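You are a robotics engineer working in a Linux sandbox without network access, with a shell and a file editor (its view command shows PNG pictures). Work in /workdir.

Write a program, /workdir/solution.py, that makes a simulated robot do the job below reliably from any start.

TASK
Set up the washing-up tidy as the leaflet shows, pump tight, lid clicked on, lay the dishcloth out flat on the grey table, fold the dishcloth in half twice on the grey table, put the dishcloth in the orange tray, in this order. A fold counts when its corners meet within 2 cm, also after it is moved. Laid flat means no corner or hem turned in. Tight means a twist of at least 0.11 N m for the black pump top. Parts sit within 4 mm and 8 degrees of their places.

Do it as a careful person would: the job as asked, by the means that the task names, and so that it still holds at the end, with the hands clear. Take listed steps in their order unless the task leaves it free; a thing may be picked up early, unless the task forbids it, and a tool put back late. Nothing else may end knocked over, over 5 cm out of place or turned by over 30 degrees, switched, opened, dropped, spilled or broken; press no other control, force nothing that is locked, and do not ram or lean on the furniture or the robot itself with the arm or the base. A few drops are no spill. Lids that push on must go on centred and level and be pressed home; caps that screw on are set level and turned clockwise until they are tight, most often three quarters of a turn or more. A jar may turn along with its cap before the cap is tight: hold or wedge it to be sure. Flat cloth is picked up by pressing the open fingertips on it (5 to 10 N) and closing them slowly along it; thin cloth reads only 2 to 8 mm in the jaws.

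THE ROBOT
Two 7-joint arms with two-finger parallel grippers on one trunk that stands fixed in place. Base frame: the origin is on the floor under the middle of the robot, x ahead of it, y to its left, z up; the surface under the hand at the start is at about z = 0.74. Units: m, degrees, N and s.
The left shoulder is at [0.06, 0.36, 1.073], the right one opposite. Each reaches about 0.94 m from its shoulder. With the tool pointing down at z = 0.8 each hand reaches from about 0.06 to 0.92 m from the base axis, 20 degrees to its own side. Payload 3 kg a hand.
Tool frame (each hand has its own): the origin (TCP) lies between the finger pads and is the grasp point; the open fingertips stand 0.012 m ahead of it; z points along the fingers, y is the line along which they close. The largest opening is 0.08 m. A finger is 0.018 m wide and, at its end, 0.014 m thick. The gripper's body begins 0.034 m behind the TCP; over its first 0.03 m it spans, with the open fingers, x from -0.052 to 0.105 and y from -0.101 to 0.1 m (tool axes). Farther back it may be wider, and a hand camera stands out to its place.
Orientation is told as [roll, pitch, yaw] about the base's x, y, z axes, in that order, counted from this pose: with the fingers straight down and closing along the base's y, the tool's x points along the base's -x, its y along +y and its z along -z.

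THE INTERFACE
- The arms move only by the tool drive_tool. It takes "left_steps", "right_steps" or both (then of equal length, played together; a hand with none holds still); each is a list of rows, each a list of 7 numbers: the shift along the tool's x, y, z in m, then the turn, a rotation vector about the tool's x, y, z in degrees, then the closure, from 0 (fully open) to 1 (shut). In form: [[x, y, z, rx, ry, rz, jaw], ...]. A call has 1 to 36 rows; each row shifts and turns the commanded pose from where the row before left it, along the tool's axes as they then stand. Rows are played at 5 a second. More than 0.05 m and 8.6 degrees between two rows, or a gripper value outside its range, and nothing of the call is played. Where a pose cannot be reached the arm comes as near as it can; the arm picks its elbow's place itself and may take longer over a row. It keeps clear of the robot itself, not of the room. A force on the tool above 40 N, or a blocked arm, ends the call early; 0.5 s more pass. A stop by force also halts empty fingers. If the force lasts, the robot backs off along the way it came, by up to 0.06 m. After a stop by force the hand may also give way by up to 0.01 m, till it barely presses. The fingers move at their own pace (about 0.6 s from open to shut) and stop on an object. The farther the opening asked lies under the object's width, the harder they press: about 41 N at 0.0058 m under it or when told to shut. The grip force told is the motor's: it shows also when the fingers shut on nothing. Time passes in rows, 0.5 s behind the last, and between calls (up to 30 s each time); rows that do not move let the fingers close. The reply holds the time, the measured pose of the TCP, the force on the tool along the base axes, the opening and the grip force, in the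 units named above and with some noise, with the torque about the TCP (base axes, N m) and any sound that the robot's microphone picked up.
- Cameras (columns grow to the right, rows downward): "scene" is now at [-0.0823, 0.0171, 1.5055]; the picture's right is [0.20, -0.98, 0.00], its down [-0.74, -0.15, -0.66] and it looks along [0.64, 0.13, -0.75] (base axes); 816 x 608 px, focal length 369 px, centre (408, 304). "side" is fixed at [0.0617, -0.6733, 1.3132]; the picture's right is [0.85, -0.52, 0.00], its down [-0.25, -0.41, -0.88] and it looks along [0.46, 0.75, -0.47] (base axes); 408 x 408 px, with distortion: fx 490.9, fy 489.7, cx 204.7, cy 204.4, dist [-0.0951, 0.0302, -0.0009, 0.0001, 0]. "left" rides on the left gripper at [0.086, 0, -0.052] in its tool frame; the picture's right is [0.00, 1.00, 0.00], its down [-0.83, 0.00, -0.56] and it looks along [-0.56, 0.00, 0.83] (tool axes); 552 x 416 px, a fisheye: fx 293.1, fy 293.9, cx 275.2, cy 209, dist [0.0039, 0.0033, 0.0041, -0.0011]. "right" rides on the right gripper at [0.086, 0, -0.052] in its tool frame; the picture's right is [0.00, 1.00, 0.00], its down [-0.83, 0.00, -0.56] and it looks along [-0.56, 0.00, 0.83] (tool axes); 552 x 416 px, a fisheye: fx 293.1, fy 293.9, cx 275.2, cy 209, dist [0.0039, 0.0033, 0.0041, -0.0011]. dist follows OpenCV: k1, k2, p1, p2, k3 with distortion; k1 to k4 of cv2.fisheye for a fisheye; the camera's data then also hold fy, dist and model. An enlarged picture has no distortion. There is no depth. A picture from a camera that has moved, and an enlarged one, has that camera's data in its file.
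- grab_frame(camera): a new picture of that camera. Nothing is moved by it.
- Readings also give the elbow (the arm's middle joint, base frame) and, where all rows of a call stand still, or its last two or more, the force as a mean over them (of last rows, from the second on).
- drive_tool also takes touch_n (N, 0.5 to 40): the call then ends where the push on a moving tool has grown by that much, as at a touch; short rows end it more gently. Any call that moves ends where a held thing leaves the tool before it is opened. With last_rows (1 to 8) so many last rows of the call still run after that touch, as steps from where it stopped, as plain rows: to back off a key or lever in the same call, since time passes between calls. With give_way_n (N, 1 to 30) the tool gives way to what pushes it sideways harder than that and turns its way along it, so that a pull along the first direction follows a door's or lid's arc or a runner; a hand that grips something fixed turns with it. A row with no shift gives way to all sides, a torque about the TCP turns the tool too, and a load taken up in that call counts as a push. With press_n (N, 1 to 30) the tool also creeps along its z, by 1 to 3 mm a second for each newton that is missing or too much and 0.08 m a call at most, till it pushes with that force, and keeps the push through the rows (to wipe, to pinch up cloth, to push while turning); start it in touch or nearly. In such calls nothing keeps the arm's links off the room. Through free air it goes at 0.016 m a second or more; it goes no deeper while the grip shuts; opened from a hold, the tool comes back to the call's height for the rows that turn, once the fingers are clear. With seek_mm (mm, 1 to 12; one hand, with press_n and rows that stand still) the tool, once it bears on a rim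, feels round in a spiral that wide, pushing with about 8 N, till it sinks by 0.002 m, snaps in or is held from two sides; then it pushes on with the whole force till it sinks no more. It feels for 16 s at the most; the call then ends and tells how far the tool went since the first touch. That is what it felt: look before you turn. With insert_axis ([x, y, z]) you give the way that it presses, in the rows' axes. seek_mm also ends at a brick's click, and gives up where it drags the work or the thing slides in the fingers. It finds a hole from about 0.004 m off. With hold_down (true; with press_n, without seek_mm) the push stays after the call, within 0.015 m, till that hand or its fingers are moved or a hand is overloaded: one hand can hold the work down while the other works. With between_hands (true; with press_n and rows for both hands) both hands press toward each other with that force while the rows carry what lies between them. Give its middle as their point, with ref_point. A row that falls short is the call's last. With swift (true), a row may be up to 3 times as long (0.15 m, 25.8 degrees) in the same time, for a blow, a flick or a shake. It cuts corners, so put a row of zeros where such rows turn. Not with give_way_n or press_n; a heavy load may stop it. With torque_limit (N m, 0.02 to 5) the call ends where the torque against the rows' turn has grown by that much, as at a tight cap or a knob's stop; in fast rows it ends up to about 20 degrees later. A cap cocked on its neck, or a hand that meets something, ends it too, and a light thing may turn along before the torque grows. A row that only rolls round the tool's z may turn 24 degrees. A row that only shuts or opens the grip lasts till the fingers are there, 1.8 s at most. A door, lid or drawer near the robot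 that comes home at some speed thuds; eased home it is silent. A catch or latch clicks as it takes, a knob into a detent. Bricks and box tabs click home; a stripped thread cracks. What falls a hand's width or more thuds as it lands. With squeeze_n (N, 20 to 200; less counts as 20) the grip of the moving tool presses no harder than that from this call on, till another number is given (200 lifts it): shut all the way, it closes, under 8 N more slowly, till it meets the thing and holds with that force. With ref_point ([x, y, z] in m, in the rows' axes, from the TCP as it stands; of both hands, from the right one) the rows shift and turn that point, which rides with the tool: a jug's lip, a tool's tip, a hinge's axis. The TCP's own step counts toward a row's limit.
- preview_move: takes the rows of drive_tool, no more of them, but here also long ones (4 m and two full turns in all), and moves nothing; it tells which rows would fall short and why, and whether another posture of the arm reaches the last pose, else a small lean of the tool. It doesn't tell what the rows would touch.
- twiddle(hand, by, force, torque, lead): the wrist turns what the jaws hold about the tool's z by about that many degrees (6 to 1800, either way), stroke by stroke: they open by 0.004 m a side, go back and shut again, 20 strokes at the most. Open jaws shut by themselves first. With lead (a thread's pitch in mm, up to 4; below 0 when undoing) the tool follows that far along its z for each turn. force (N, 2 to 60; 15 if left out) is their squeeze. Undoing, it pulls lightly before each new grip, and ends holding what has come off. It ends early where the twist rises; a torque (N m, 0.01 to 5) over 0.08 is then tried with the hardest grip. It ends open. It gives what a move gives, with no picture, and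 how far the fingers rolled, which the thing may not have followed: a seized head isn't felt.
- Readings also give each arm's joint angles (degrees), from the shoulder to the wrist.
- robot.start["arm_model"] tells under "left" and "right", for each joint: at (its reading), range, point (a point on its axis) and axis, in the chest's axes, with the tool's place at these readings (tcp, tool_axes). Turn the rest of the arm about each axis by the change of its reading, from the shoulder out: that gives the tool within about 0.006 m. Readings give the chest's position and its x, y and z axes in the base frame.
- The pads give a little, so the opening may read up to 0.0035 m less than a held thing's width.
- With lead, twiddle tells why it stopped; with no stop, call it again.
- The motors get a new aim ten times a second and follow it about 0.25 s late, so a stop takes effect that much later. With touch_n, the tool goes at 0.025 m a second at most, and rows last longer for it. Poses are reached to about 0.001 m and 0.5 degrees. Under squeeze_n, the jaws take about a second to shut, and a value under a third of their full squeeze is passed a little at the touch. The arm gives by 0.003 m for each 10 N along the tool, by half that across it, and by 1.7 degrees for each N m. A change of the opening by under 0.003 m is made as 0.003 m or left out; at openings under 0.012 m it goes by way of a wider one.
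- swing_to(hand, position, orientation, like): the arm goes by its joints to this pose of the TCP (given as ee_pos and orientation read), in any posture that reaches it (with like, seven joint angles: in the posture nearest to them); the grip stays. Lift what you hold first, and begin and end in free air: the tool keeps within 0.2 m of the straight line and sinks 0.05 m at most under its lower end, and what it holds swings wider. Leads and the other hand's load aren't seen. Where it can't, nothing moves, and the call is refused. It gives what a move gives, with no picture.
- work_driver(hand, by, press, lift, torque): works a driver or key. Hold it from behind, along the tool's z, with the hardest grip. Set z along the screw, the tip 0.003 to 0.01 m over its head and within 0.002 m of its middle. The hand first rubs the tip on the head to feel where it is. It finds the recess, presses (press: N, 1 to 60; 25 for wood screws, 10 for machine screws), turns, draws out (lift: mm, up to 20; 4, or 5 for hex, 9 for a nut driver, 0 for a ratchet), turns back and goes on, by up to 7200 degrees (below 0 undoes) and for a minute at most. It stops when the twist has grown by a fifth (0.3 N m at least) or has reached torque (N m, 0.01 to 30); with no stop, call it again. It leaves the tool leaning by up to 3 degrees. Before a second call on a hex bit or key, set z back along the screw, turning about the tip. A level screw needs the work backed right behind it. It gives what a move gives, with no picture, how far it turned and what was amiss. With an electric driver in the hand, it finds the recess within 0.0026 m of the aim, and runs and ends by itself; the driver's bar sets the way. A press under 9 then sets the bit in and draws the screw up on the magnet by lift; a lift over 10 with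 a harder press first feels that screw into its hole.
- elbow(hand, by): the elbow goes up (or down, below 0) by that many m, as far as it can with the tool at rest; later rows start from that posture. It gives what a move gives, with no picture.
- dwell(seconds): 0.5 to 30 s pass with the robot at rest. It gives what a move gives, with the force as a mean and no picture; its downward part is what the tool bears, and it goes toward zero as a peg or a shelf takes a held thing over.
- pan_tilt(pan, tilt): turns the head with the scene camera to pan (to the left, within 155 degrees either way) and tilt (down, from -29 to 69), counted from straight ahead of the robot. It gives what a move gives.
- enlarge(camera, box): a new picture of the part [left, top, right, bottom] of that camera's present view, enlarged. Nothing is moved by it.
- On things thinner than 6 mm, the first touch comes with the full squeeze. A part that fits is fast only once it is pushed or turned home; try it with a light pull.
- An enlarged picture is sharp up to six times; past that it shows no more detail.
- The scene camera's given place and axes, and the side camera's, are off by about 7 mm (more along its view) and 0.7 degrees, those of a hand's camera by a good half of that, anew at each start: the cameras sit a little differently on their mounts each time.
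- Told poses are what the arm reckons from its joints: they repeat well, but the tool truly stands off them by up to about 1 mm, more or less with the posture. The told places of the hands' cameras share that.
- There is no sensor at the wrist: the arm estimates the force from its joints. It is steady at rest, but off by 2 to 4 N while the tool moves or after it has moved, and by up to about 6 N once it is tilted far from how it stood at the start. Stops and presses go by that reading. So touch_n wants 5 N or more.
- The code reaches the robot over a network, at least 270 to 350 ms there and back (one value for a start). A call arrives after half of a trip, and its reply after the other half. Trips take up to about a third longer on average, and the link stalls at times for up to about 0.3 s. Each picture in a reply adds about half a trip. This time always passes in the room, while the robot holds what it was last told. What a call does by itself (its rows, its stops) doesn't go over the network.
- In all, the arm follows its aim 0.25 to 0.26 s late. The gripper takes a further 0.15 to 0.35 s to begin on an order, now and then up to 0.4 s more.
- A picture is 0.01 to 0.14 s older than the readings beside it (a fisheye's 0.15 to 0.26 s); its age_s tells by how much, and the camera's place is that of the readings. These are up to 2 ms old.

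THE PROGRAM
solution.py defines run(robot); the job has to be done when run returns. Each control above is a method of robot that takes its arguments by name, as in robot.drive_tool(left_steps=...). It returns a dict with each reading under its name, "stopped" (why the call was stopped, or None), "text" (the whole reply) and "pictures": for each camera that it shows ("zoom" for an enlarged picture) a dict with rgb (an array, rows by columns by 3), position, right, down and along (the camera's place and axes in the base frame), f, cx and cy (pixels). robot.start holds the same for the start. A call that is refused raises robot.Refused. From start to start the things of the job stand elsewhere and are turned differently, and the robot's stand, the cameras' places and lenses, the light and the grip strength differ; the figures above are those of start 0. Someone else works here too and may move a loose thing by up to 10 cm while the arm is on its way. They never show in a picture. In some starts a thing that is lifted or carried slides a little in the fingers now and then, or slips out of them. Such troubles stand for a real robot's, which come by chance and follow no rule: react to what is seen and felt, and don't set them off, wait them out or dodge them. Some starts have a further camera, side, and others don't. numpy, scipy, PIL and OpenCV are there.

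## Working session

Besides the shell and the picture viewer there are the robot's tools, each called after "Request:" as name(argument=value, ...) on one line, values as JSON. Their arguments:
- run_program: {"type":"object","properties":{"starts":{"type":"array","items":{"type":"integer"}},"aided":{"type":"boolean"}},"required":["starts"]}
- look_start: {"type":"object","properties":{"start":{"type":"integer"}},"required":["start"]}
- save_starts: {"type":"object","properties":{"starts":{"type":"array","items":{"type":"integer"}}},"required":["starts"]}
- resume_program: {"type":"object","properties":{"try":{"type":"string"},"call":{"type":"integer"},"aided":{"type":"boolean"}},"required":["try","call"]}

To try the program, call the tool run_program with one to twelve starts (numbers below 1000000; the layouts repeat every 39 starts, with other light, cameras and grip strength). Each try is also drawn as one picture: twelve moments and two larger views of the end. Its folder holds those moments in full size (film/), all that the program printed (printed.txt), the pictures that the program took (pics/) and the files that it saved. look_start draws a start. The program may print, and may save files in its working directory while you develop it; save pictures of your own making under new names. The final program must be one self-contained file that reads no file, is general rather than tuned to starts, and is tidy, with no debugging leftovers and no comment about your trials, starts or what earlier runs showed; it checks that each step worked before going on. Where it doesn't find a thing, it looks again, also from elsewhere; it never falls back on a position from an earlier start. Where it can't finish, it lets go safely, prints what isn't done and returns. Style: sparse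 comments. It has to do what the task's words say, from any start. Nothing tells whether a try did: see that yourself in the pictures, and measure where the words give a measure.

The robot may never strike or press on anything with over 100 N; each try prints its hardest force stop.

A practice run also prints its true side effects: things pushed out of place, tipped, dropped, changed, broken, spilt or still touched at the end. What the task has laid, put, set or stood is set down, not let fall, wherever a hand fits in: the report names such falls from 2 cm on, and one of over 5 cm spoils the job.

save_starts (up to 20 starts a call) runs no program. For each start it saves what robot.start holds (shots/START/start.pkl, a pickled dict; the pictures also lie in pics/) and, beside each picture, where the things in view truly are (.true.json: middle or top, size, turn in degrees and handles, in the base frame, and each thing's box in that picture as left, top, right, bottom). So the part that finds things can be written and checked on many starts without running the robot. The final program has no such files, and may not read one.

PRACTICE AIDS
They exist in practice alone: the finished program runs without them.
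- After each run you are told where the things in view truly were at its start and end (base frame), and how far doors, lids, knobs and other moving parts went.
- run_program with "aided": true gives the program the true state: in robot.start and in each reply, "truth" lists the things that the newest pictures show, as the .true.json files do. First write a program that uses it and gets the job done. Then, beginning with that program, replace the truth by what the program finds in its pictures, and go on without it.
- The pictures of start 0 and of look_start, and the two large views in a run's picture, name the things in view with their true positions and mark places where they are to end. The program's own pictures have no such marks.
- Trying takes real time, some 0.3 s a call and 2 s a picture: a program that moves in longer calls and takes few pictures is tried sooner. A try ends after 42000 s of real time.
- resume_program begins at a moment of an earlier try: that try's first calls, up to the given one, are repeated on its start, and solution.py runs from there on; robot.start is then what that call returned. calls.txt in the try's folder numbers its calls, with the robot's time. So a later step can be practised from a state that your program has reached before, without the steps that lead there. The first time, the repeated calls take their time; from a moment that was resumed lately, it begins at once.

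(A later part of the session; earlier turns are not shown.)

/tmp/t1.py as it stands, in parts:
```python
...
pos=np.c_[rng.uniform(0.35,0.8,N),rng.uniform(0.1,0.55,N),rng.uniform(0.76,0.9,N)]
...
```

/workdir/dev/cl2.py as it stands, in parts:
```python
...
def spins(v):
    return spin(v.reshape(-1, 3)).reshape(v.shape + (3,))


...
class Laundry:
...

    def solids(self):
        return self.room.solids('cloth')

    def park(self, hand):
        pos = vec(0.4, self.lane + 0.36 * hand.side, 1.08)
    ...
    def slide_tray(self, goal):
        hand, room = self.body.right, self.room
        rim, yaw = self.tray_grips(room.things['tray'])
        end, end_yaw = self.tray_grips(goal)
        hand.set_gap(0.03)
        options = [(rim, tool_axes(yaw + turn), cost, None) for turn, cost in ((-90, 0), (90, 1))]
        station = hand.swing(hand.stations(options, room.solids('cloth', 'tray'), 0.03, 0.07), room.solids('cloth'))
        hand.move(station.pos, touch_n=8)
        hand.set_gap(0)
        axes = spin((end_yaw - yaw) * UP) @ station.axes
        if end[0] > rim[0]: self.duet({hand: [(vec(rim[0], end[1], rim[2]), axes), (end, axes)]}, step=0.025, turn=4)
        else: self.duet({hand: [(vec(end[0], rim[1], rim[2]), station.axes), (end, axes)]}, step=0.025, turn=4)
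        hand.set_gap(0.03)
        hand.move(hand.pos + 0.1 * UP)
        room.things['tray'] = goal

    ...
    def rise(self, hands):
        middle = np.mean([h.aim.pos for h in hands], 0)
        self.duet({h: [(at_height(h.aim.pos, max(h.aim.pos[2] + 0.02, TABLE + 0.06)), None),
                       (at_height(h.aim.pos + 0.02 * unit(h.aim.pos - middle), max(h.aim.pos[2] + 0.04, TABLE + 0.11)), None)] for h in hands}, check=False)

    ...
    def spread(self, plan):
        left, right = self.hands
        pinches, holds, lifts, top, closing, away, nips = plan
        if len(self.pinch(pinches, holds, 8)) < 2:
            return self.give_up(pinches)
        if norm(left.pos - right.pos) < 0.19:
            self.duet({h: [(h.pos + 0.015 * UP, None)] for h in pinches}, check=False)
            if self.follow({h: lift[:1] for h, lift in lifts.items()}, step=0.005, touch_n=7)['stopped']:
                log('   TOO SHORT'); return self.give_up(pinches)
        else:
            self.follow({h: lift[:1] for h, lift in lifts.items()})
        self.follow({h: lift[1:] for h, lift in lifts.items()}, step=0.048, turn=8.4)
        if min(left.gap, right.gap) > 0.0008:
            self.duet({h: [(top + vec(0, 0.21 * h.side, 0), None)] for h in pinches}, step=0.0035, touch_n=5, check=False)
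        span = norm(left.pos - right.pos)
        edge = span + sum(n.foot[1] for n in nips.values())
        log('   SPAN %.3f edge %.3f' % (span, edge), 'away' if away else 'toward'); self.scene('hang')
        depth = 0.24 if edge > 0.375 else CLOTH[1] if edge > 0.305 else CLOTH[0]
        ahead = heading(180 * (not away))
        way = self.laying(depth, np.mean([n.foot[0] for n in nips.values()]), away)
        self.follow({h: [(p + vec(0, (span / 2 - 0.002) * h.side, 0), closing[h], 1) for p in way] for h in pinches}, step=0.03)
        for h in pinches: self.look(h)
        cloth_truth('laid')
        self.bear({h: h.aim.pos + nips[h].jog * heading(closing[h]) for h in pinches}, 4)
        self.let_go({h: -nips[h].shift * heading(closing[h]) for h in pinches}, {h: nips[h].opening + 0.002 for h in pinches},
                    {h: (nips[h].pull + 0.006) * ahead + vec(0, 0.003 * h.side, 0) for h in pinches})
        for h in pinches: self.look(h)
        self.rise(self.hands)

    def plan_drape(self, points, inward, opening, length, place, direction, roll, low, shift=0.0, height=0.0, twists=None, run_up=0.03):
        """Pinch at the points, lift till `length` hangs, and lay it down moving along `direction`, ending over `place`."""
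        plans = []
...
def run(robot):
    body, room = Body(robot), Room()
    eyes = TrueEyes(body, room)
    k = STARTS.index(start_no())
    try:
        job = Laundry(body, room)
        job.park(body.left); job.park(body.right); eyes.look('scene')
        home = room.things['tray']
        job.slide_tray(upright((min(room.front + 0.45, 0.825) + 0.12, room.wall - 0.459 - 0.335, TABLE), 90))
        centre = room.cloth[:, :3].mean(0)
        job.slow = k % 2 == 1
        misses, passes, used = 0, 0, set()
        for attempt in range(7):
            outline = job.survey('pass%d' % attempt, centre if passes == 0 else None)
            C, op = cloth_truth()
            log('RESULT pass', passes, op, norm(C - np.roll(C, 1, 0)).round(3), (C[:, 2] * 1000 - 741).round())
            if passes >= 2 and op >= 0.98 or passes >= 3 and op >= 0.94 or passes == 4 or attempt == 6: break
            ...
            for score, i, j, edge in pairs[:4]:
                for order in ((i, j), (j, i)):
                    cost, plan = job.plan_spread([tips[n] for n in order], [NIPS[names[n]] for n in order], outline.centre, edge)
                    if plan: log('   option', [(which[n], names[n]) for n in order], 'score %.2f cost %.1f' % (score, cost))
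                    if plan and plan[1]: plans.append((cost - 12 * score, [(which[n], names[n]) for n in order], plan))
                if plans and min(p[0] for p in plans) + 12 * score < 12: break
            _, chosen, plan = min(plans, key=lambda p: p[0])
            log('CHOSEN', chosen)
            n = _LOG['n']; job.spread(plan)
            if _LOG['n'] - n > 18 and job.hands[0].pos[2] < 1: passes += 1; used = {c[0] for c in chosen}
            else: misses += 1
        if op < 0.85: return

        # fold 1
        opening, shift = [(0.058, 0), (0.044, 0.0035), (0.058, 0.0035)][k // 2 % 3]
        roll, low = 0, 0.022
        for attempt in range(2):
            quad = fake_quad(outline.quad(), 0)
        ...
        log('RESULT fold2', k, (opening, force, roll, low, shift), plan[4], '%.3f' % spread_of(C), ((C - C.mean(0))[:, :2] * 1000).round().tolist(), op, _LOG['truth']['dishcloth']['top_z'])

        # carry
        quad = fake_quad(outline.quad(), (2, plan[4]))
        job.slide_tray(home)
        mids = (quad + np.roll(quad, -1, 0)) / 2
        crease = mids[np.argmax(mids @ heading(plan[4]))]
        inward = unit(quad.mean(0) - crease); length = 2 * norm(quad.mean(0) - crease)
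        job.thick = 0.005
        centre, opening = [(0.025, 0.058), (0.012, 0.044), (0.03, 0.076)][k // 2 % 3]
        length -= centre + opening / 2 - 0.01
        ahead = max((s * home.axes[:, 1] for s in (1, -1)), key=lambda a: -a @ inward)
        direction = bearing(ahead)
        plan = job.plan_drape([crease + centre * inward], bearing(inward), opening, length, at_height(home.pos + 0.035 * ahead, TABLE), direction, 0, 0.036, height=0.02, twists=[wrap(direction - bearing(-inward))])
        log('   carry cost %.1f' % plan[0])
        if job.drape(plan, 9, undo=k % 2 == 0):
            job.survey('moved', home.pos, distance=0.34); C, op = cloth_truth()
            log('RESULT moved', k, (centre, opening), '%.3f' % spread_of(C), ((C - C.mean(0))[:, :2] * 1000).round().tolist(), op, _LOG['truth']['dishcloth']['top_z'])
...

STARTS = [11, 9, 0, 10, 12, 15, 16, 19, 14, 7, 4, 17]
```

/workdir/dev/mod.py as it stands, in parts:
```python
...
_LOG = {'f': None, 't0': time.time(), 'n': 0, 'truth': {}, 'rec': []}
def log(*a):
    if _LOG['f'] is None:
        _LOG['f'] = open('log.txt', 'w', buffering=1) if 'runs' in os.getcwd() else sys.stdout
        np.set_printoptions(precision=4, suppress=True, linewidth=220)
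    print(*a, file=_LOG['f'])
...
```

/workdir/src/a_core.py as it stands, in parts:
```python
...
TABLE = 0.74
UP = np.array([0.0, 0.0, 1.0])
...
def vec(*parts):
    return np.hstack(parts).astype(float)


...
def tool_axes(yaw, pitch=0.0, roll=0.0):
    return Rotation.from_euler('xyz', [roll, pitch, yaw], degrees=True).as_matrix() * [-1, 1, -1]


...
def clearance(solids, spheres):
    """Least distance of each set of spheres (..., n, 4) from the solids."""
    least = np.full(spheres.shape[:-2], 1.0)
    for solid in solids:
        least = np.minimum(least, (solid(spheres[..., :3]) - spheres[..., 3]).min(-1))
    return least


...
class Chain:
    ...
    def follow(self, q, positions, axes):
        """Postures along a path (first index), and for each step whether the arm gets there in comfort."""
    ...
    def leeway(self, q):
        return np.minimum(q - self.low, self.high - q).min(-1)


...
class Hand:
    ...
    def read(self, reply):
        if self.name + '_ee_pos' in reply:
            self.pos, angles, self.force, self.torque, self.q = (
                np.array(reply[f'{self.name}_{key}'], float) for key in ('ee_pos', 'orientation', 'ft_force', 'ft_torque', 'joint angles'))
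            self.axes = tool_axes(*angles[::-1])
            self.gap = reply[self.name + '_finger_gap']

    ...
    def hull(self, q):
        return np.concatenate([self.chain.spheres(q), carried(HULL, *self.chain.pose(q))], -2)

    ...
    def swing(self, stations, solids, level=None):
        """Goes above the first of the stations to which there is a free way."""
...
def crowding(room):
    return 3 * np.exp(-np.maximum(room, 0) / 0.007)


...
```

View /workdir/start0/pics/000_scene.png

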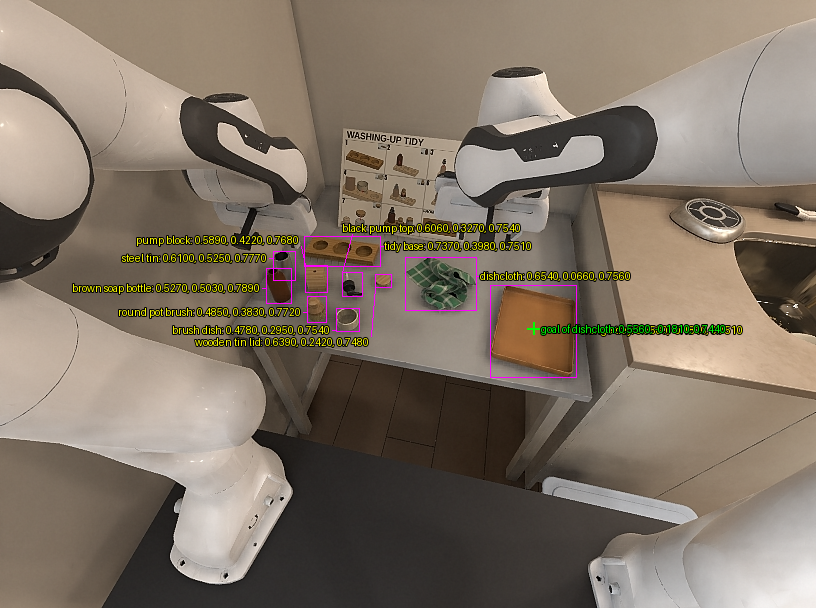

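```bash
cd /workdir; python3 - <<'E'
s=open('dev/cl2.py').read()
s=s.replace("room.wall - 0.459 - 0.335, TABLE), 90))","room.wall - 0.459 - 0.322, TABLE), 90))")
s=s.replace("""    def solids(self):
        return self.room.solids('cloth')
""","""    def solids(self):
        return self.room.solids('cloth', *self.ignored)
    ignored = ()
""")
s=s.replace("""        options = [(rim, tool_axes(yaw + turn), cost, None) for turn, cost in ((-90, 0), (90, 1))]
        station = hand.swing(hand.stations(options, room.solids('cloth', 'tray'), 0.03, 0.07), room.solids('cloth'))
""","""        options = [(rim, tool_axes(yaw + turn, pitch), abs(pitch) / 10, None) for turn in (-90, 90) for pitch in (0, -15, 15)]
        stations = hand.stations(options, room.solids('cloth', 'tray'), 0.03, 0.07)
        corner = vec(min(rim[0], end[0]), (end if end[0] > rim[0] else rim)[1], rim[2])
        way = np.vstack([np.linspace(rim, corner, 4), np.linspace(corner, end, 10)])
        turned = np.r_[np.linspace(0, 1, 4), np.ones(10)] if end[0] > rim[0] else np.r_[np.zeros(4), np.linspace(0, 1, 10)]
        axes = spins(turned[:, None, None] * (end_yaw - yaw) * UP) @ np.array([s.axes for s in stations])
        q, fine = hand.chain.follow(np.array([s.q for s in stations]), np.broadcast_to(way[:, None], axes.shape[:-1]), axes)
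        extra = 20 * ~fine.all(0) + np.maximum(15 - hand.chain.leeway(q).min(0), 0) / 5 + crowding(clearance(room.solids('cloth', 'tray')[1:], hand.hull(q)).min(0))
        stations = sorted((s._replace(cost=s.cost + e) for s, e in zip(stations, extra)), key=lambda s: s.cost); log('   tray cost %.1f' % stations[0].cost)
        station = hand.swing(stations, room.solids('cloth'))
""")
s=s.replace("""        self.rise(self.hands)

    def plan_drape""","""        self.rise(self.hands)
        return True

    def plan_drape""")
s=s.replace("""            n = _LOG['n']; job.spread(plan)
            if _LOG['n'] - n > 18 and job.hands[0].pos[2] < 1: passes""","""            if job.spread(plan): passes""")
s=s.replace("""        job.thick = 0.005
""","""        job.thick = 0.005; job.ignored = ('tray',)
""")
s=s.replace("14, 7, 4, 17]","14, 7, 4, 18]")
open('dev/cl2.py','w').write(s)
E
python3 dev/build.py mod src/a_core.py src/b_room.py src/c_view.py dev/aided.py dev/cl2.py; cd dev/v; python3 ../t1.py 11 0 4 18 2>&1 | grep -v '^  #\|^CLOTH\|bear\|pinch\|HELD\|option \[' | cut -c1-170
```

```text
===== 11
   tray cost 3.0
   WARN right fine 1.00 room -0.011 [  8.  54.   6.  83. -26.  50. -60.]
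RESULT pass 0 0.3 [0.153 0.051 0.081 0.222] [ 0. 20.  0.  0.]
CHOSEN [(3, 'bis'), (2, 'cross')]
   SPAN 0.240 edge 0.297 away
RESULT pass 1 0.9 [0.328 0.276 0.328 0.276] [-1. -1. -1. -1.]
CHOSEN [(0, 'cross'), (1, 'bis')]
   SPAN 0.258 edge 0.315 toward
RESULT pass 2 0.99 [0.328 0.276 0.328 0.276] [-1. -1. -1. -1.]
   fold1 options [np.float64(4.2), np.float64(3.3), np.float64(3.3), np.float64(3.6)]
RESULT fold1 0 (0.058, 0) 110 [0.276 0.276 0.276 0.276] 0.99 0.811
   fold2 options [np.float64(4.2), np.float64(4.1)]
RESULT fold2 0 (0.058, 8, 0, 0.021, 0) 180 0.000 [[0.0, 0.0], [0.0, 0.0], [0.0, 0.0], [0.0, 0.0]] 0.25 0.811
   tray cost 1.3
   WARN right fine 1.00 room 0.004 [ 53.  21. -18. 155.  52.   8.  78.]
   carry cost 1.1
RESULT moved 0 (0.025, 0.058) 0.000 [[0.0, 0.0], [0.0, 0.0], [0.0, 0.0], [0.0, 0.0]] 0.25 0.811
cpu 13.2 sim 177
===== 0
   tray cost 1.4
   WARN right fine 1.00 room -0.008 [ 28.  77. -32.  47.  35.  64.  92.]
RESULT pass 0 0.3 [0.136 0.072 0.082 0.212] [0. 7. 0. 0.]
CHOSEN [(3, 'hem1'), (2, 'hem1')]
   SPAN 0.240 edge 0.276 away
RESULT pass 1 0.9 [0.328 0.276 0.328 0.276] [-1. -1. -1. -1.]
CHOSEN [(0, 'hem2'), (1, 'hem2')]
   SPAN 0.271 edge 0.307 toward
RESULT pass 2 0.99 [0.328 0.276 0.328 0.276] [-1. -1. -1. -1.]
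   fold1 options [np.float64(4.0), np.float64(3.2), np.float64(3.1), np.float64(3.6)]
RESULT fold1 2 (0.044, 0.0035) 110 [0.276 0.276 0.276 0.276] 0.99 0.805
   fold2 options [np.float64(4.2), np.float64(4.2)]
RESULT fold2 2 (0.058, 8, 25, 0.034, 0) 180 0.000 [[0.0, 0.0], [0.0, 0.0], [0.0, 0.0], [0.0, 0.0]] 0.25 0.805
   tray cost 3.9
   WARN right fine 1.00 room 0.004 [ 28.  22.  -1. 149.   2.   9. -59.]
   carry cost 1.1
RESULT moved 2 (0.012, 0.044) 0.000 [[0.0, 0.0], [0.0, 0.0], [0.0, 0.0], [0.0, 0.0]] 0.25 0.805
cpu 14.8 sim 179
===== 4
   tray cost 2.9
   WARN right fine 0.95 room -0.008 [ 16.  82.   1.  30.  -1.  68. -73.]
RESULT pass 0 0.3 [0.15  0.105 0.037 0.225] [ 0. 23. 11.  0.]
CHOSEN [(3, 'hem1'), (2, 'hem1')]
   SPAN 0.240 edge 0.276 away
RESULT pass 1 0.9 [0.328 0.276 0.328 0.276] [-1. -1. -1. -1.]
CHOSEN [(0, 'hem1'), (1, 'hem1')]
   SPAN 0.267 edge 0.303 toward
RESULT pass 2 0.99 [0.328 0.276 0.328 0.276] [-1. -1. -1. -1.]
   fold1 options [np.float64(4.2), np.float64(3.6), np.float64(3.3), np.float64(3.6)]
RESULT fold1 10 (0.058, 0.0035) 110 [0.276 0.276 0.276 0.276] 0.99 0.799
   fold2 options [np.float64(6.4), np.float64(5.6)]
RESULT fold2 10 (0.058, 5, 0, 0.024, 0.007) 180 0.000 [[0.0, 0.0], [0.0, 0.0], [0.0, 0.0], [0.0, 0.0]] 0.25 0.799
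   tray cost 5.9
   carry cost 1.1
RESULT moved 10 (0.03, 0.076) 0.000 [[0.0, 0.0], [0.0, 0.0], [0.0, 0.0], [0.0, 0.0]] 0.25 0.799
cpu 15.7 sim 174
===== 18
   tray cost 1.3
   WARN right fine 1.00 room -0.008 [ 38.  59. -33.  86.  39.  48.  80.]
RESULT pass 0 0.3 [0.168 0.093 0.061 0.216] [ 0. 22.  0. 34.]
Traceback (most recent call last):
  File "/workdir/dev/v/../t1.py", line 37, in <module>
    t0=time.time(); mod.run(f); print('cpu %.1f'%(time.time()-t0),'sim %.0f'%f.t); mod.Outline=O
                    ~~~~~~~^^^
  File "/workdir/dev/mod.py", line 1078, in run
    _, chosen, plan = min(plans, key=lambda p: p[0])
                      ~~~^^^^^^^^^^^^^^^^^^^^^^^^^^^
ValueError: min() iterable argument is empty
```

```bash
cd /workdir; sed -i 's/0.459 - 0.322, TABLE), 90/0.459 - 0.33, TABLE), 90/; s/14, 7, 4, 18\]/14, 7, 4, 13]/' dev/cl2.py; python3 dev/build.py mod src/a_core.py src/b_room.py src/c_view.py dev/aided.py dev/cl2.py; cd dev/v; python3 ../t1.py 13 2>&1 | grep -v '^  #\|^CLOTH\|bear\|pinch\|HELD\|option \[' | cut -c1-170; cd /workdir; python3 dev/build.py src/a_core.py src/b_room.py src/c_view.py dev/aided.py dev/cl2.py
```

```text
===== 13
   tray cost 3.3
   WARN right fine 1.00 room -0.011 [ 16.  66.  -0.  59. -16.  60. -65.]
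RESULT pass 0 0.3 [0.137 0.067 0.072 0.21 ] [ 0. 11. 11. 13.]
CHOSEN [(3, 'hem1'), (2, 'hem1')]
   SPAN 0.240 edge 0.276 away
RESULT pass 1 0.9 [0.328 0.276 0.328 0.276] [-1. -1. -1. -1.]
CHOSEN [(0, 'hem2'), (3, 'hem2')]
   SPAN 0.302 edge 0.338 away
RESULT pass 2 0.99 [0.328 0.276 0.328 0.276] [-1. -1. -1. -1.]
   fold1 options [np.float64(27.0), np.float64(3.5), np.float64(3.3), np.float64(3.6)]
RESULT fold1 11 (0.058, 0.0035) 110 [0.276 0.276 0.276 0.276] 0.99 0.813
   fold2 options [np.float64(4.4), np.float64(27.2)]
RESULT fold2 11 (0.058, 5, 25, 0.034, 0) 0 0.000 [[0.0, 0.0], [0.0, 0.0], [0.0, 0.0], [0.0, 0.0]] 0.25 0.813
   tray cost 2.2
   WARN right fine 1.00 room 0.004 [ 81.  41. -42. 129.  58.  31. 106.]
   carry cost 1.3
RESULT moved 11 (0.03, 0.076) 0.000 [[0.0, 0.0], [0.0, 0.0], [0.0, 0.0], [0.0, 0.0]] 0.25 0.813
cpu 16.0 sim 177
```

Request:
run_program(starts=[11,9,0,10,12,15,16,19,14,7,4,13], aided=true)

```text
start 11: the program ran to its end; ended at 333 s after 139 calls; force stops 0; side effects: none; picture: runs/015_start11/film.png
truly, at the start (base frame, m): tidy base middle [0.609, 0.369, 0.751], turned -91.0 degrees; brown soap bottle middle [0.507, 0.394, 0.789], turned -85.0 degrees; brush dish middle [0.416, 0.358, 0.754], turned -128.0 degrees; steel tin middle [0.421, 0.494, 0.777], turned 167.0 degrees; round pot brush middle [0.406, 0.275, 0.772], turned -96.0 degrees; black pump top middle [0.715, 0.353, 0.754], turned -38.0 degrees; wooden tin lid middle [0.334, 0.202, 0.748], turned -119.0 degrees; dishcloth middle [0.558, 0.041, 0.758], its own corners [[0.535, 0.049, 0.741], [0.5, 0.018, 0.761], [0.539, -0.05, 0.741], [0.661, 0.136, 0.741]], 29% lying open; grey table top [0.648, 0.09, 0.74], turned -90.0 degrees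; tray top [0.512, -0.226, 0.744], turned -94.0 degrees; orange tray middle [0.512, -0.226, 0.751], turned -94.0 degrees; pump block middle [0.523, 0.269, 0.768], turned -87.0 degrees
truly, at the end (base frame, m): tidy base middle [0.609, 0.369, 0.751], turned -91.0 degrees; brown soap bottle middle [0.507, 0.394, 0.789], turned -85.0 degrees; brush dish middle [0.416, 0.358, 0.754], turned -128.0 degrees; steel tin middle [0.421, 0.494, 0.777], turned 167.0 degrees; round pot brush middle [0.406, 0.275, 0.772], turned -96.0 degrees; black pump top middle [0.715, 0.353, 0.754], turned -38.0 degrees; wooden tin lid middle [0.334, 0.202, 0.748], turned -119.0 degrees; dishcloth middle [0.502, -0.223, 0.753], its own corners [[0.565, -0.248, 0.758], [0.545, -0.283, 0.747], [0.523, -0.288, 0.745], [0.562, -0.301, 0.76]], 22% lying open; grey table top [0.648, 0.09, 0.74], turned -90.0 degrees; tray top [0.513, -0.228, 0.744], turned -94.0 degrees; orange tray middle [0.513, -0.228, 0.751], turned -94.0 degrees; pump block middle [0.523, 0.269, 0.768], turned -87.0 degrees; drip stand insert middle [0.774, -0.635, 0.937], turned -90.0 degrees; drip stand middle [0.779, -0.635, 0.926], turned -90.0 degrees

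start 9: the program ran to its end; ended at 396 s after 160 calls; force stops 0; side effects: none; picture: runs/015_start9/film.png
truly, at the start (base frame, m): tidy base middle [0.793, 0.359, 0.751], turned 101.0 degrees; brown soap bottle middle [0.576, 0.506, 0.789], turned 75.0 degrees; brush dish middle [0.509, 0.406, 0.754], turned 81.0 degrees; steel tin middle [0.613, 0.214, 0.777], turned 105.0 degrees; round pot brush middle [0.501, 0.482, 0.772], turned 8.0 degrees; black pump top middle [0.703, 0.486, 0.761], turned 25.0 degrees; wooden tin lid middle [0.539, 0.315, 0.748], turned -16.0 degrees; dishcloth middle [0.678, -0.014, 0.757], its own corners [[0.653, -0.008, 0.741], [0.63, -0.069, 0.749], [0.662, -0.104, 0.741], [0.769, 0.093, 0.751]], 28% lying open; grey table top [0.748, 0.09, 0.74], turned -90.0 degrees; tray top [0.659, -0.225, 0.744], turned -87.0 degrees; pump block middle [0.61, 0.397, 0.768], turned -68.0 degrees; orange tray middle [0.659, -0.225, 0.751], turned -87.0 degrees
truly, at the end (base frame, m): tidy base middle [0.793, 0.359, 0.751], turned 101.0 degrees; brown soap bottle middle [0.576, 0.506, 0.789], turned 75.0 degrees; brush dish middle [0.509, 0.406, 0.754], turned 81.0 degrees; steel tin middle [0.613, 0.214, 0.777], turned 105.0 degrees; round pot brush middle [0.501, 0.482, 0.772], turned 8.0 degrees; black pump top middle [0.703, 0.486, 0.761], turned 25.0 degrees; wooden tin lid middle [0.539, 0.315, 0.748], turned -16.0 degrees; dishcloth middle [0.696, -0.221, 0.762], its own corners [[0.683, -0.163, 0.749], [0.783, -0.142, 0.764], [0.706, -0.165, 0.774], [0.679, -0.224, 0.746]], 22% lying open; grey table top [0.748, 0.09, 0.74], turned -90.0 degrees; tray top [0.659, -0.226, 0.744], turned -87.0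 degrees; orange tray middle [0.659, -0.226, 0.751], turned -87.0 degrees; pump block middle [0.61, 0.397, 0.768], turned -68.0 degrees

start 0: the program ran to its end; ended at 373 s after 159 calls; force stops 0; side effects: none; picture: runs/015_start0/film.png
truly, at the start (base frame, m): tidy base middle [0.737, 0.398, 0.751], turned 91.0 degrees; brown soap bottle middle [0.527, 0.503, 0.789], turned 24.0 degrees; brush dish middle [0.478, 0.295, 0.754], turned 95.0 degrees; steel tin middle [0.61, 0.525, 0.777], turned -11.0 degrees; round pot brush middle [0.485, 0.383, 0.772], turned 107.0 degrees; black pump top middle [0.606, 0.327, 0.754], turned -64.0 degrees; wooden tin lid middle [0.639, 0.242, 0.748], turned -25.0 degrees; dishcloth middle [0.654, 0.066, 0.756], its own corners [[0.624, 0.073, 0.741], [0.607, 0.003, 0.748], [0.685, -0.021, 0.741], [0.691, 0.191, 0.741]], 28% lying open; grey table top [0.748, 0.14, 0.74], turned -90.0 degrees; tray top [0.556, -0.181, 0.744], turned -96.0 degrees; pump block middle [0.589, 0.422, 0.768], turned -72.0 degrees; orange tray middle [0.556, -0.181, 0.751], turned -96.0 degrees
truly, at the end (base frame, m): tidy base middle [0.737, 0.398, 0.751], turned 91.0 degrees; brown soap bottle middle [0.527, 0.503, 0.789], turned 24.0 degrees; brush dish middle [0.478, 0.295, 0.754], turned 95.0 degrees; steel tin middle [0.61, 0.525, 0.777], turned -11.0 degrees; round pot brush middle [0.485, 0.383, 0.772], turned 107.0 degrees; black pump top middle [0.606, 0.327, 0.754], turned -64.0 degrees; wooden tin lid middle [0.639, 0.242, 0.748], turned -25.0 degrees; dishcloth middle [0.606, -0.185, 0.756], its own corners [[0.661, -0.151, 0.745], [0.648, -0.123, 0.745], [0.656, -0.119, 0.751], [0.655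, -0.128, 0.751]], 25% lying open; grey table top [0.748, 0.14, 0.74], turned -90.0 degrees; tray top [0.555, -0.18, 0.744], turned -96.0 degrees; orange tray middle [0.555, -0.18, 0.751], turned -96.0 degrees; pump block middle [0.589, 0.422, 0.768], turned -72.0 degrees

start 10: the program ran to its end; ended at 314 s after 124 calls; force stops 0; side effects: none; picture: runs/015_start10/film.png
truly, at the start (base frame, m): tidy base middle [0.68, 0.413, 0.751], turned -90.0 degrees; brown soap bottle middle [0.567, 0.46, 0.789], turned 0.0 degrees; brush dish middle [0.511, 0.246, 0.754], turned -95.0 degrees; steel tin middle [0.5, 0.352, 0.777], turned -94.0 degrees; round pot brush middle [0.474, 0.457, 0.772], turned -112.0 degrees; black pump top middle [0.57, 0.336, 0.791], turned -66.0 degrees; wooden tin lid middle [0.333, 0.266, 0.748], turned -1.0 degrees; dishcloth middle [0.57, 0.122, 0.756], its own corners [[0.524, 0.119, 0.741], [0.516, 0.036, 0.773], [0.576, 0.04, 0.741], [0.58, 0.194, 0.751]], 30% lying open; grey table top [0.648, 0.14, 0.74], turned -90.0 degrees; tray top [0.569, -0.138, 0.744], turned -90.0 degrees; orange tray middle [0.569, -0.138, 0.751], turned -90.0 degrees; pump block middle [0.578, 0.339, 0.768], turned -66.0 degrees
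truly, at the end (base frame, m): tidy base middle [0.68, 0.413, 0.751], turned -90.0 degrees; brown soap bottle middle [0.567, 0.46, 0.789], turned 0.0 degrees; brush dish middle [0.511, 0.246, 0.754], turned -95.0 degrees; steel tin middle [0.5, 0.352, 0.777], turned -94.0 degrees; round pot brush middle [0.474, 0.457, 0.772], turned -112.0 degrees; black pump top middle [0.57, 0.336, 0.791], turned -66.0 degrees; wooden tin lid middle [0.333, 0.266, 0.748], turned -1.0 degrees; dishcloth middle [0.577, -0.138, 0.751], its own corners [[0.658, -0.209, 0.745], [0.641, -0.204, 0.748], [0.622, -0.231, 0.748], [0.625, -0.202, 0.767]], 27% lying open; grey table top [0.648, 0.14, 0.74], turned -90.0 degrees; tray top [0.569, -0.139, 0.744], turned -90.0 degrees; orange tray middle [0.569, -0.139, 0.751], turned -90.0 degrees; pump block middle [0.578, 0.339, 0.768], turned -66.0 degrees; drip stand insert middle [0.774, -0.585, 0.937], turned -90.0 degrees; drip stand middle [0.779, -0.585, 0.926], turned -90.0 degrees

start 12: the program ran to its end; ended at 367 s after 157 calls; force stops 0; side effects: none; picture: runs/015_start12/film.png
truly, at the start (base frame, m): tidy base middle [0.853, 0.324, 0.751], turned -102.0 degrees; brown soap bottle middle [0.731, 0.196, 0.789], turned -6.0 degrees; brush dish middle [0.604, 0.437, 0.754], turned -142.0 degrees; steel tin middle [0.695, 0.278, 0.777], turned 84.0 degrees; round pot brush middle [0.512, 0.339, 0.772], turned 118.0 degrees; black pump top middle [0.479, 0.454, 0.754], turned 133.0 degrees; wooden tin lid middle [0.7, 0.418, 0.748], turned 18.0 degrees; dishcloth middle [0.739, 0.025, 0.761], its own corners [[0.711, 0.038, 0.741], [0.708, -0.05, 0.765], [0.737, -0.059, 0.76], [0.767,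 0.116, 0.745]], 20% lying open; grey table top [0.798, 0.09, 0.74], turned -90.0 degrees; tray top [0.66, -0.208, 0.744], turned -94.0 degrees; pump block middle [0.561, 0.242, 0.768], turned -108.0 degrees; orange tray middle [0.66, -0.208, 0.751], turned -94.0 degrees
truly, at the end (base frame, m): tidy base middle [0.853, 0.324, 0.751], turned -102.0 degrees; brown soap bottle middle [0.731, 0.196, 0.789], turned -6.0 degrees; brush dish middle [0.604, 0.437, 0.754], turned -142.0 degrees; steel tin middle [0.695, 0.278, 0.777], turned 84.0 degrees; round pot brush middle [0.512, 0.339, 0.772], turned 118.0 degrees; black pump top middle [0.479, 0.454, 0.754], turned 133.0 degrees; wooden tin lid middle [0.7, 0.418, 0.748], turned 18.0 degrees; dishcloth middle [0.683, -0.215, 0.753], its own corners [[0.627, -0.296, 0.766], [0.626, -0.286, 0.745], [0.608, -0.275, 0.756], [0.654, -0.281, 0.749]], 24% lying open; grey table top [0.798, 0.09, 0.74], turned -90.0 degrees; tray top [0.66, -0.205, 0.744], turned -94.0 degrees; orange tray middle [0.66, -0.205, 0.751], turned -94.0 degrees; pump block middle [0.561, 0.242, 0.768], turned -108.0 degrees

start 15: the program ran to its end; ended at 416 s after 156 calls; force stops 0; side effects: none; picture: runs/015_start15/film.png
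truly, at the start (base frame, m): tidy base middle [0.658, 0.422, 0.751], turned 93.0 degrees; brown soap bottle middle [0.677, 0.209, 0.789], turned 122.0 degrees; brush dish middle [0.359, 0.453, 0.754], turned -62.0 degrees; steel tin middle [0.353, 0.243, 0.777], turned -118.0 degrees; round pot brush middle [0.458, 0.33, 0.772], turned 173.0 degrees; black pump top middle [0.531, 0.362, 0.791], turned -72.0 degrees; wooden tin lid middle [0.568, 0.229, 0.748], turned -129.0 degrees; dishcloth middle [0.588, -0.006, 0.758], its own corners [[0.544, 0.007, 0.741], [0.516, -0.059, 0.758], [0.601, -0.106, 0.745], [0.689, 0.097, 0.741]], 32% lying open; grey table top [0.648, 0.09, 0.74], turned -90.0 degrees; tray top [0.559, -0.179, 0.744], turned -90.0 degrees; pump block middle [0.54, 0.365, 0.768], turned -72.0 degrees; orange tray middle [0.559, -0.179, 0.751], turned -90.0 degrees
truly, at the end (base frame, m): tidy base middle [0.658, 0.422, 0.751], turned 93.0 degrees; brown soap bottle middle [0.677, 0.209, 0.789], turned 122.0 degrees; brush dish middle [0.359, 0.453, 0.754], turned -62.0 degrees; steel tin middle [0.353, 0.243, 0.777], turned -118.0 degrees; round pot brush middle [0.458, 0.33, 0.772], turned 173.0 degrees; black pump top middle [0.531, 0.362, 0.791], turned -72.0 degrees; wooden tin lid middle [0.568, 0.229, 0.748], turned -129.0 degrees; dishcloth middle [0.568, -0.183, 0.753], its own corners [[0.506, -0.259, 0.748], [0.508, -0.267, 0.77], [0.493, -0.244, 0.767], [0.523, -0.239, 0.745]], 24% lying open; grey table top [0.648, 0.09, 0.74], turned -90.0 degrees; tray top [0.559, -0.18, 0.744], turned -90.0 degrees; orange tray middle [0.559, -0.18, 0.751], turned -90.0 degrees; pump block middle [0.54, 0.365, 0.768], turned -72.0 degrees

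start 16: the program ran to its end; ended at 331 s after 141 calls; force stops 0; side effects: none; picture: runs/015_start16/film.png
truly, at the start (base frame, m): tidy base middle [0.742, 0.347, 0.751], turned -70.0 degrees; brown soap bottle middle [0.582, 0.498, 0.789], turned 58.0 degrees; brush dish middle [0.457, 0.264, 0.754], turned 167.0 degrees; steel tin middle [0.615, 0.32, 0.777], turned -90.0 degrees; round pot brush middle [0.479, 0.463, 0.772], turned -144.0 degrees; black pump top middle [0.565, 0.393, 0.761], turned -52.0 degrees; wooden tin lid middle [0.592, 0.243, 0.748], turned 98.0 degrees; dishcloth middle [0.64, 0.069, 0.757], its own corners [[0.612, 0.088, 0.741], [0.564, 0.029, 0.75], [0.641, -0.039, 0.741], [0.744, 0.175, 0.741]], 32% lying open; grey table top [0.748, 0.14, 0.74], turned -90.0 degrees; tray top [0.7, -0.186, 0.744], turned -95.0 degrees; pump block middle [0.599, 0.407, 0.768], turned -84.0 degrees; orange tray middle [0.7, -0.186, 0.751], turned -95.0 degrees
truly, at the end (base frame, m): tidy base middle [0.742, 0.347, 0.751], turned -70.0 degrees; brown soap bottle middle [0.582, 0.498, 0.789], turned 58.0 degrees; brush dish middle [0.457, 0.264, 0.754], turned 167.0 degrees; steel tin middle [0.615, 0.32, 0.777], turned -90.0 degrees; round pot brush middle [0.479, 0.463, 0.772], turned -144.0 degrees; black pump top middle [0.565, 0.393, 0.761], turned -52.0 degrees; wooden tin lid middle [0.592, 0.243, 0.748], turned 98.0 degrees; dishcloth middle [0.71, -0.193, 0.752], its own corners [[0.649, -0.255, 0.745], [0.653, -0.272, 0.749], [0.644, -0.286, 0.76], [0.678, -0.23, 0.745]], 25% lying open; grey table top [0.748, 0.14, 0.74], turned -90.0 degrees; tray top [0.7, -0.186, 0.744], turned -95.0 degrees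; orange tray middle [0.7, -0.186, 0.751], turned -95.0 degrees; pump block middle [0.599, 0.407, 0.768], turned -84.0 degrees; drip stand insert middle [0.874, -0.585, 0.937], turned -90.0 degrees; drip stand middle [0.879, -0.585, 0.926], turned -90.0 degrees

start 19: the program ran to its end; ended at 422 s after 162 calls; force stops 2, the hardest at 43 N; side effects: none; picture: runs/015_start19/film.png
truly, at the start (base frame, m): tidy base middle [0.75, 0.345, 0.751], turned -110.0 degrees; brown soap bottle middle [0.526, 0.489, 0.789], turned -87.0 degrees; brush dish middle [0.713, 0.515, 0.754], turned 112.0 degrees; steel tin middle [0.456, 0.261, 0.777], turned -152.0 degrees; round pot brush middle [0.633, 0.554, 0.772], turned 79.0 degrees; black pump top middle [0.488, 0.369, 0.754], turned 131.0 degrees; wooden tin lid middle [0.456, 0.552, 0.748], turned -176.0 degrees; dishcloth middle [0.69, 0.056, 0.756], its own corners [[0.656, 0.072, 0.741], [0.611, 0.021, 0.771], [0.694, -0.015, 0.741], [0.739, 0.119, 0.756]], 29% lying open; grey table top [0.748, 0.14, 0.74], turned -90.0 degrees; tray top [0.598, -0.128, 0.744], turned -67.0 degrees; orange tray middle [0.598, -0.128, 0.751], turned -67.0 degrees; pump block middle [0.633, 0.401, 0.768], turned -87.0 degrees
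truly, at the end (base frame, m): tidy base middle [0.75, 0.345, 0.751], turned -110.0 degrees; brown soap bottle middle [0.526, 0.489, 0.789], turned -87.0 degrees; brush dish middle [0.713, 0.515, 0.754], turned 112.0 degrees; steel tin middle [0.456, 0.261, 0.777], turned -152.0 degrees; round pot brush middle [0.633, 0.554, 0.772], turned 79.0 degrees; black pump top middle [0.488, 0.369, 0.754], turned 131.0 degrees; wooden tin lid middle [0.456, 0.552, 0.748], turned -176.0 degrees; dishcloth middle [0.601, -0.117, 0.757], its own corners [[0.569, -0.196, 0.761], [0.545, -0.184, 0.755], [0.586, -0.129, 0.745], [0.576, -0.203, 0.749]], 22% lying open; grey table top [0.748, 0.14, 0.74], turned -90.0 degrees; tray top [0.598, -0.129, 0.744], turned -68.0 degrees; orange tray middle [0.598, -0.129, 0.751], turned -68.0 degrees; pump block middle [0.633, 0.401, 0.768], turned -87.0 degrees

start 14: the program ran to its end; ended at 280 s after 115 calls; force stops 0; side effects: none; picture: runs/015_start14/film.png
truly, at the start (base frame, m): tidy base middle [0.768, 0.286, 0.751], turned -75.0 degrees; brown soap bottle middle [0.517, 0.309, 0.789], turned 78.0 degrees; brush dish middle [0.696, 0.468, 0.754], turned 162.0 degrees; steel tin middle [0.546, 0.475, 0.777], turned 169.0 degrees; round pot brush middle [0.468, 0.216, 0.772], turned 176.0 degrees; black pump top middle [0.475, 0.383, 0.754], turned -86.0 degrees; wooden tin lid middle [0.635, 0.195, 0.748], turned 19.0 degrees; dishcloth middle [0.649, -0.004, 0.758], its own corners [[0.617, 0.012, 0.741], [0.582, -0.039, 0.753], [0.631, -0.091, 0.762], [0.767, 0.088, 0.741]], 29% lying open; grey table top [0.748, 0.09, 0.74], turned -90.0 degrees; tray top [0.542, -0.192, 0.744],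 turned -81.0 degrees; orange tray middle [0.542, -0.192, 0.751], turned -81.0 degrees; pump block middle [0.633, 0.278, 0.768], turned -68.0 degrees
truly, at the end (base frame, m): tidy base middle [0.768, 0.286, 0.751], turned -75.0 degrees; brown soap bottle middle [0.517, 0.309, 0.789], turned 78.0 degrees; brush dish middle [0.696, 0.468, 0.754], turned 162.0 degrees; steel tin middle [0.546, 0.475, 0.777], turned 169.0 degrees; round pot brush middle [0.468, 0.216, 0.772], turned 176.0 degrees; black pump top middle [0.475, 0.383, 0.754], turned -86.0 degrees; wooden tin lid middle [0.635, 0.195, 0.748], turned 19.0 degrees; dishcloth middle [0.529, -0.194, 0.753], its own corners [[0.444, -0.13, 0.746], [0.447, -0.137, 0.745], [0.484, -0.118, 0.745], [0.444, -0.131, 0.752]], 26% lying open; grey table top [0.748, 0.09, 0.74], turned -90.0 degrees; tray top [0.542, -0.193, 0.744], turned -81.0 degrees; orange tray middle [0.542, -0.193, 0.751], turned -81.0 degrees; pump block middle [0.633, 0.278, 0.768], turned -68.0 degrees

start 7: the program ran to its end; ended at 346 s after 140 calls; force stops 0; side effects: none; picture: runs/015_start7/film.png
truly, at the start (base frame, m): tidy base middle [0.7, 0.364, 0.751], turned -75.0 degrees; brown soap bottle middle [0.577, 0.483, 0.789], turned 6.0 degrees; brush dish middle [0.472, 0.481, 0.754], turned -88.0 degrees; steel tin middle [0.418, 0.559, 0.777], turned -31.0 degrees; round pot brush middle [0.426, 0.353, 0.772], turned -134.0 degrees; black pump top middle [0.541, 0.243, 0.754], turned -145.0 degrees; wooden tin lid middle [0.389, 0.453, 0.748], turned -166.0 degrees; dishcloth middle [0.634, 0.075, 0.758], its own corners [[0.61, 0.084, 0.741], [0.593, 0.035, 0.759], [0.62, -0.007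, 0.748], [0.717, 0.128, 0.741]], 26% lying open; grey table top [0.698, 0.14, 0.74], turned -90.0 degrees; tray top [0.586, -0.132, 0.744], turned -70.0 degrees; pump block middle [0.507, 0.406, 0.768], turned -107.0 degrees; orange tray middle [0.586, -0.132, 0.751], turned -70.0 degrees
truly, at the end (base frame, m): tidy base middle [0.7, 0.364, 0.751], turned -75.0 degrees; brown soap bottle middle [0.577, 0.483, 0.789], turned 6.0 degrees; brush dish middle [0.472, 0.481, 0.754], turned -88.0 degrees; steel tin middle [0.418, 0.559, 0.777], turned -31.0 degrees; round pot brush middle [0.426, 0.353, 0.772], turned -134.0 degrees; black pump top middle [0.541, 0.243, 0.754], turned -145.0 degrees; wooden tin lid middle [0.389, 0.453, 0.748], turned -166.0 degrees; dishcloth middle [0.601, -0.126, 0.752], its own corners [[0.698, -0.176, 0.745], [0.691, -0.176, 0.746], [0.665, -0.187, 0.745], [0.676, -0.165, 0.75]], 27% lying open; grey table top [0.698, 0.14, 0.74], turned -90.0 degrees; tray top [0.586, -0.132, 0.744], turned -70.0 degrees; orange tray middle [0.586, -0.132, 0.751], turned -70.0 degrees; pump block middle [0.507, 0.406, 0.768], turned -107.0 degrees

start 4: the program ran to its end; ended at 32 s after 15 calls; force stops 0; side effects: none; picture: runs/015_start4/film.png
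truly, at the start (base frame, m): tidy base middle [0.759, 0.449, 0.751], turned 121.0 degrees; brown soap bottle middle [0.608, 0.539, 0.789], turned -74.0 degrees; brush dish middle [0.462, 0.564, 0.754], turned -55.0 degrees; steel tin middle [0.585, 0.318, 0.777], turned -85.0 degrees; round pot brush middle [0.533, 0.446, 0.772], turned -2.0 degrees; black pump top middle [0.434, 0.436, 0.754], turned -164.0 degrees; wooden tin lid middle [0.506, 0.298, 0.748], turned -26.0 degrees; dishcloth middle [0.666, 0.116, 0.757], its own corners [[0.64, 0.135, 0.741], [0.625, 0.034, 0.764], [0.656, 0.018, 0.752], [0.768, 0.213, 0.741]], 30% lying open; grey table top [0.748, 0.19, 0.74], turned -90.0 degrees; tray top [0.574, -0.051, 0.744], turned -97.0 degrees; orange tray middle [0.574, -0.051, 0.751], turned -97.0 degrees; pump block middle [0.624, 0.462, 0.768], turned -72.0 degrees
truly, at the end (base frame, m): tidy base middle [0.759, 0.449, 0.751], turned 121.0 degrees; brown soap bottle middle [0.608, 0.539, 0.789], turned -74.0 degrees; brush dish middle [0.462, 0.564, 0.754], turned -55.0 degrees; steel tin middle [0.585, 0.318, 0.777], turned -85.0 degrees; round pot brush middle [0.533, 0.446, 0.772], turned -2.0 degrees; black pump top middle [0.434, 0.436, 0.754], turned -164.0 degrees; wooden tin lid middle [0.506, 0.298, 0.748], turned -26.0 degrees; dishcloth middle [0.75, 0.018, 0.755], its own corners [[0.655, 0.011, 0.741], [0.835, -0.049, 0.762], [0.881, 0.012, 0.741], [0.673, 0.148, 0.741]], 42% lying open; grey table top [0.748, 0.19, 0.74], turned -90.0 degrees; tray top [0.946, -0.14, 0.744], turned -90.0 degrees; orange tray middle [0.946, -0.14, 0.751], turned -90.0 degrees; pump block middle [0.624, 0.462, 0.768], turned -72.0 degrees
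TROUBLE there is no free way for the left arm

start 13: the program ran to its end; ended at 266 s after 105 calls; force stops 0; side effects: none; picture: runs/015_start13/film.png
truly, at the start (base frame, m): tidy base middle [0.718, 0.392, 0.751], turned -85.0 degrees; brown soap bottle middle [0.401, 0.41, 0.789], turned 42.0 degrees; brush dish middle [0.517, 0.528, 0.754], turned 177.0 degrees; steel tin middle [0.41, 0.502, 0.777], turned 135.0 degrees; round pot brush middle [0.498, 0.318, 0.772], turned -108.0 degrees; black pump top middle [0.589, 0.332, 0.754], turned 158.0 degrees; wooden tin lid middle [0.424, 0.14, 0.748], turned -115.0 degrees; dishcloth middle [0.567, 0.053, 0.759], its own corners [[0.541, 0.073, 0.741], [0.495, 0.026, 0.752], [0.541, -0.029, 0.752], [0.656, 0.147, 0.754]], 20% lying open; grey table top [0.698, 0.14, 0.74], turned -90.0 degrees; tray top [0.597, -0.137, 0.744], turned -113.0 degrees; pump block middle [0.607, 0.421, 0.768], turned -76.0 degrees; orange tray middle [0.597, -0.137, 0.751], turned -113.0 degrees
truly, at the end (base frame, m): tidy base middle [0.718, 0.392, 0.751], turned -85.0 degrees; brown soap bottle middle [0.401, 0.41, 0.789], turned 42.0 degrees; brush dish middle [0.517, 0.528, 0.754], turned 177.0 degrees; steel tin middle [0.41, 0.502, 0.777], turned 135.0 degrees; round pot brush middle [0.498, 0.318, 0.772], turned -108.0 degrees; black pump top middle [0.589, 0.332, 0.754], turned 158.0 degrees; wooden tin lid middle [0.424, 0.14, 0.748], turned -115.0 degrees; dishcloth middle [0.673, -0.063, 0.751], its own corners [[0.52, -0.081, 0.741], [0.624, -0.074, 0.741], [0.75, -0.143, 0.741], [0.735, 0.086, 0.741]], 34% lying open; grey table top [0.698, 0.14, 0.74], turned -90.0 degrees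; tray top [0.916, -0.191, 0.744], turned -90.0 degrees; pump block middle [0.607, 0.421, 0.768], turned -76.0 degrees
```

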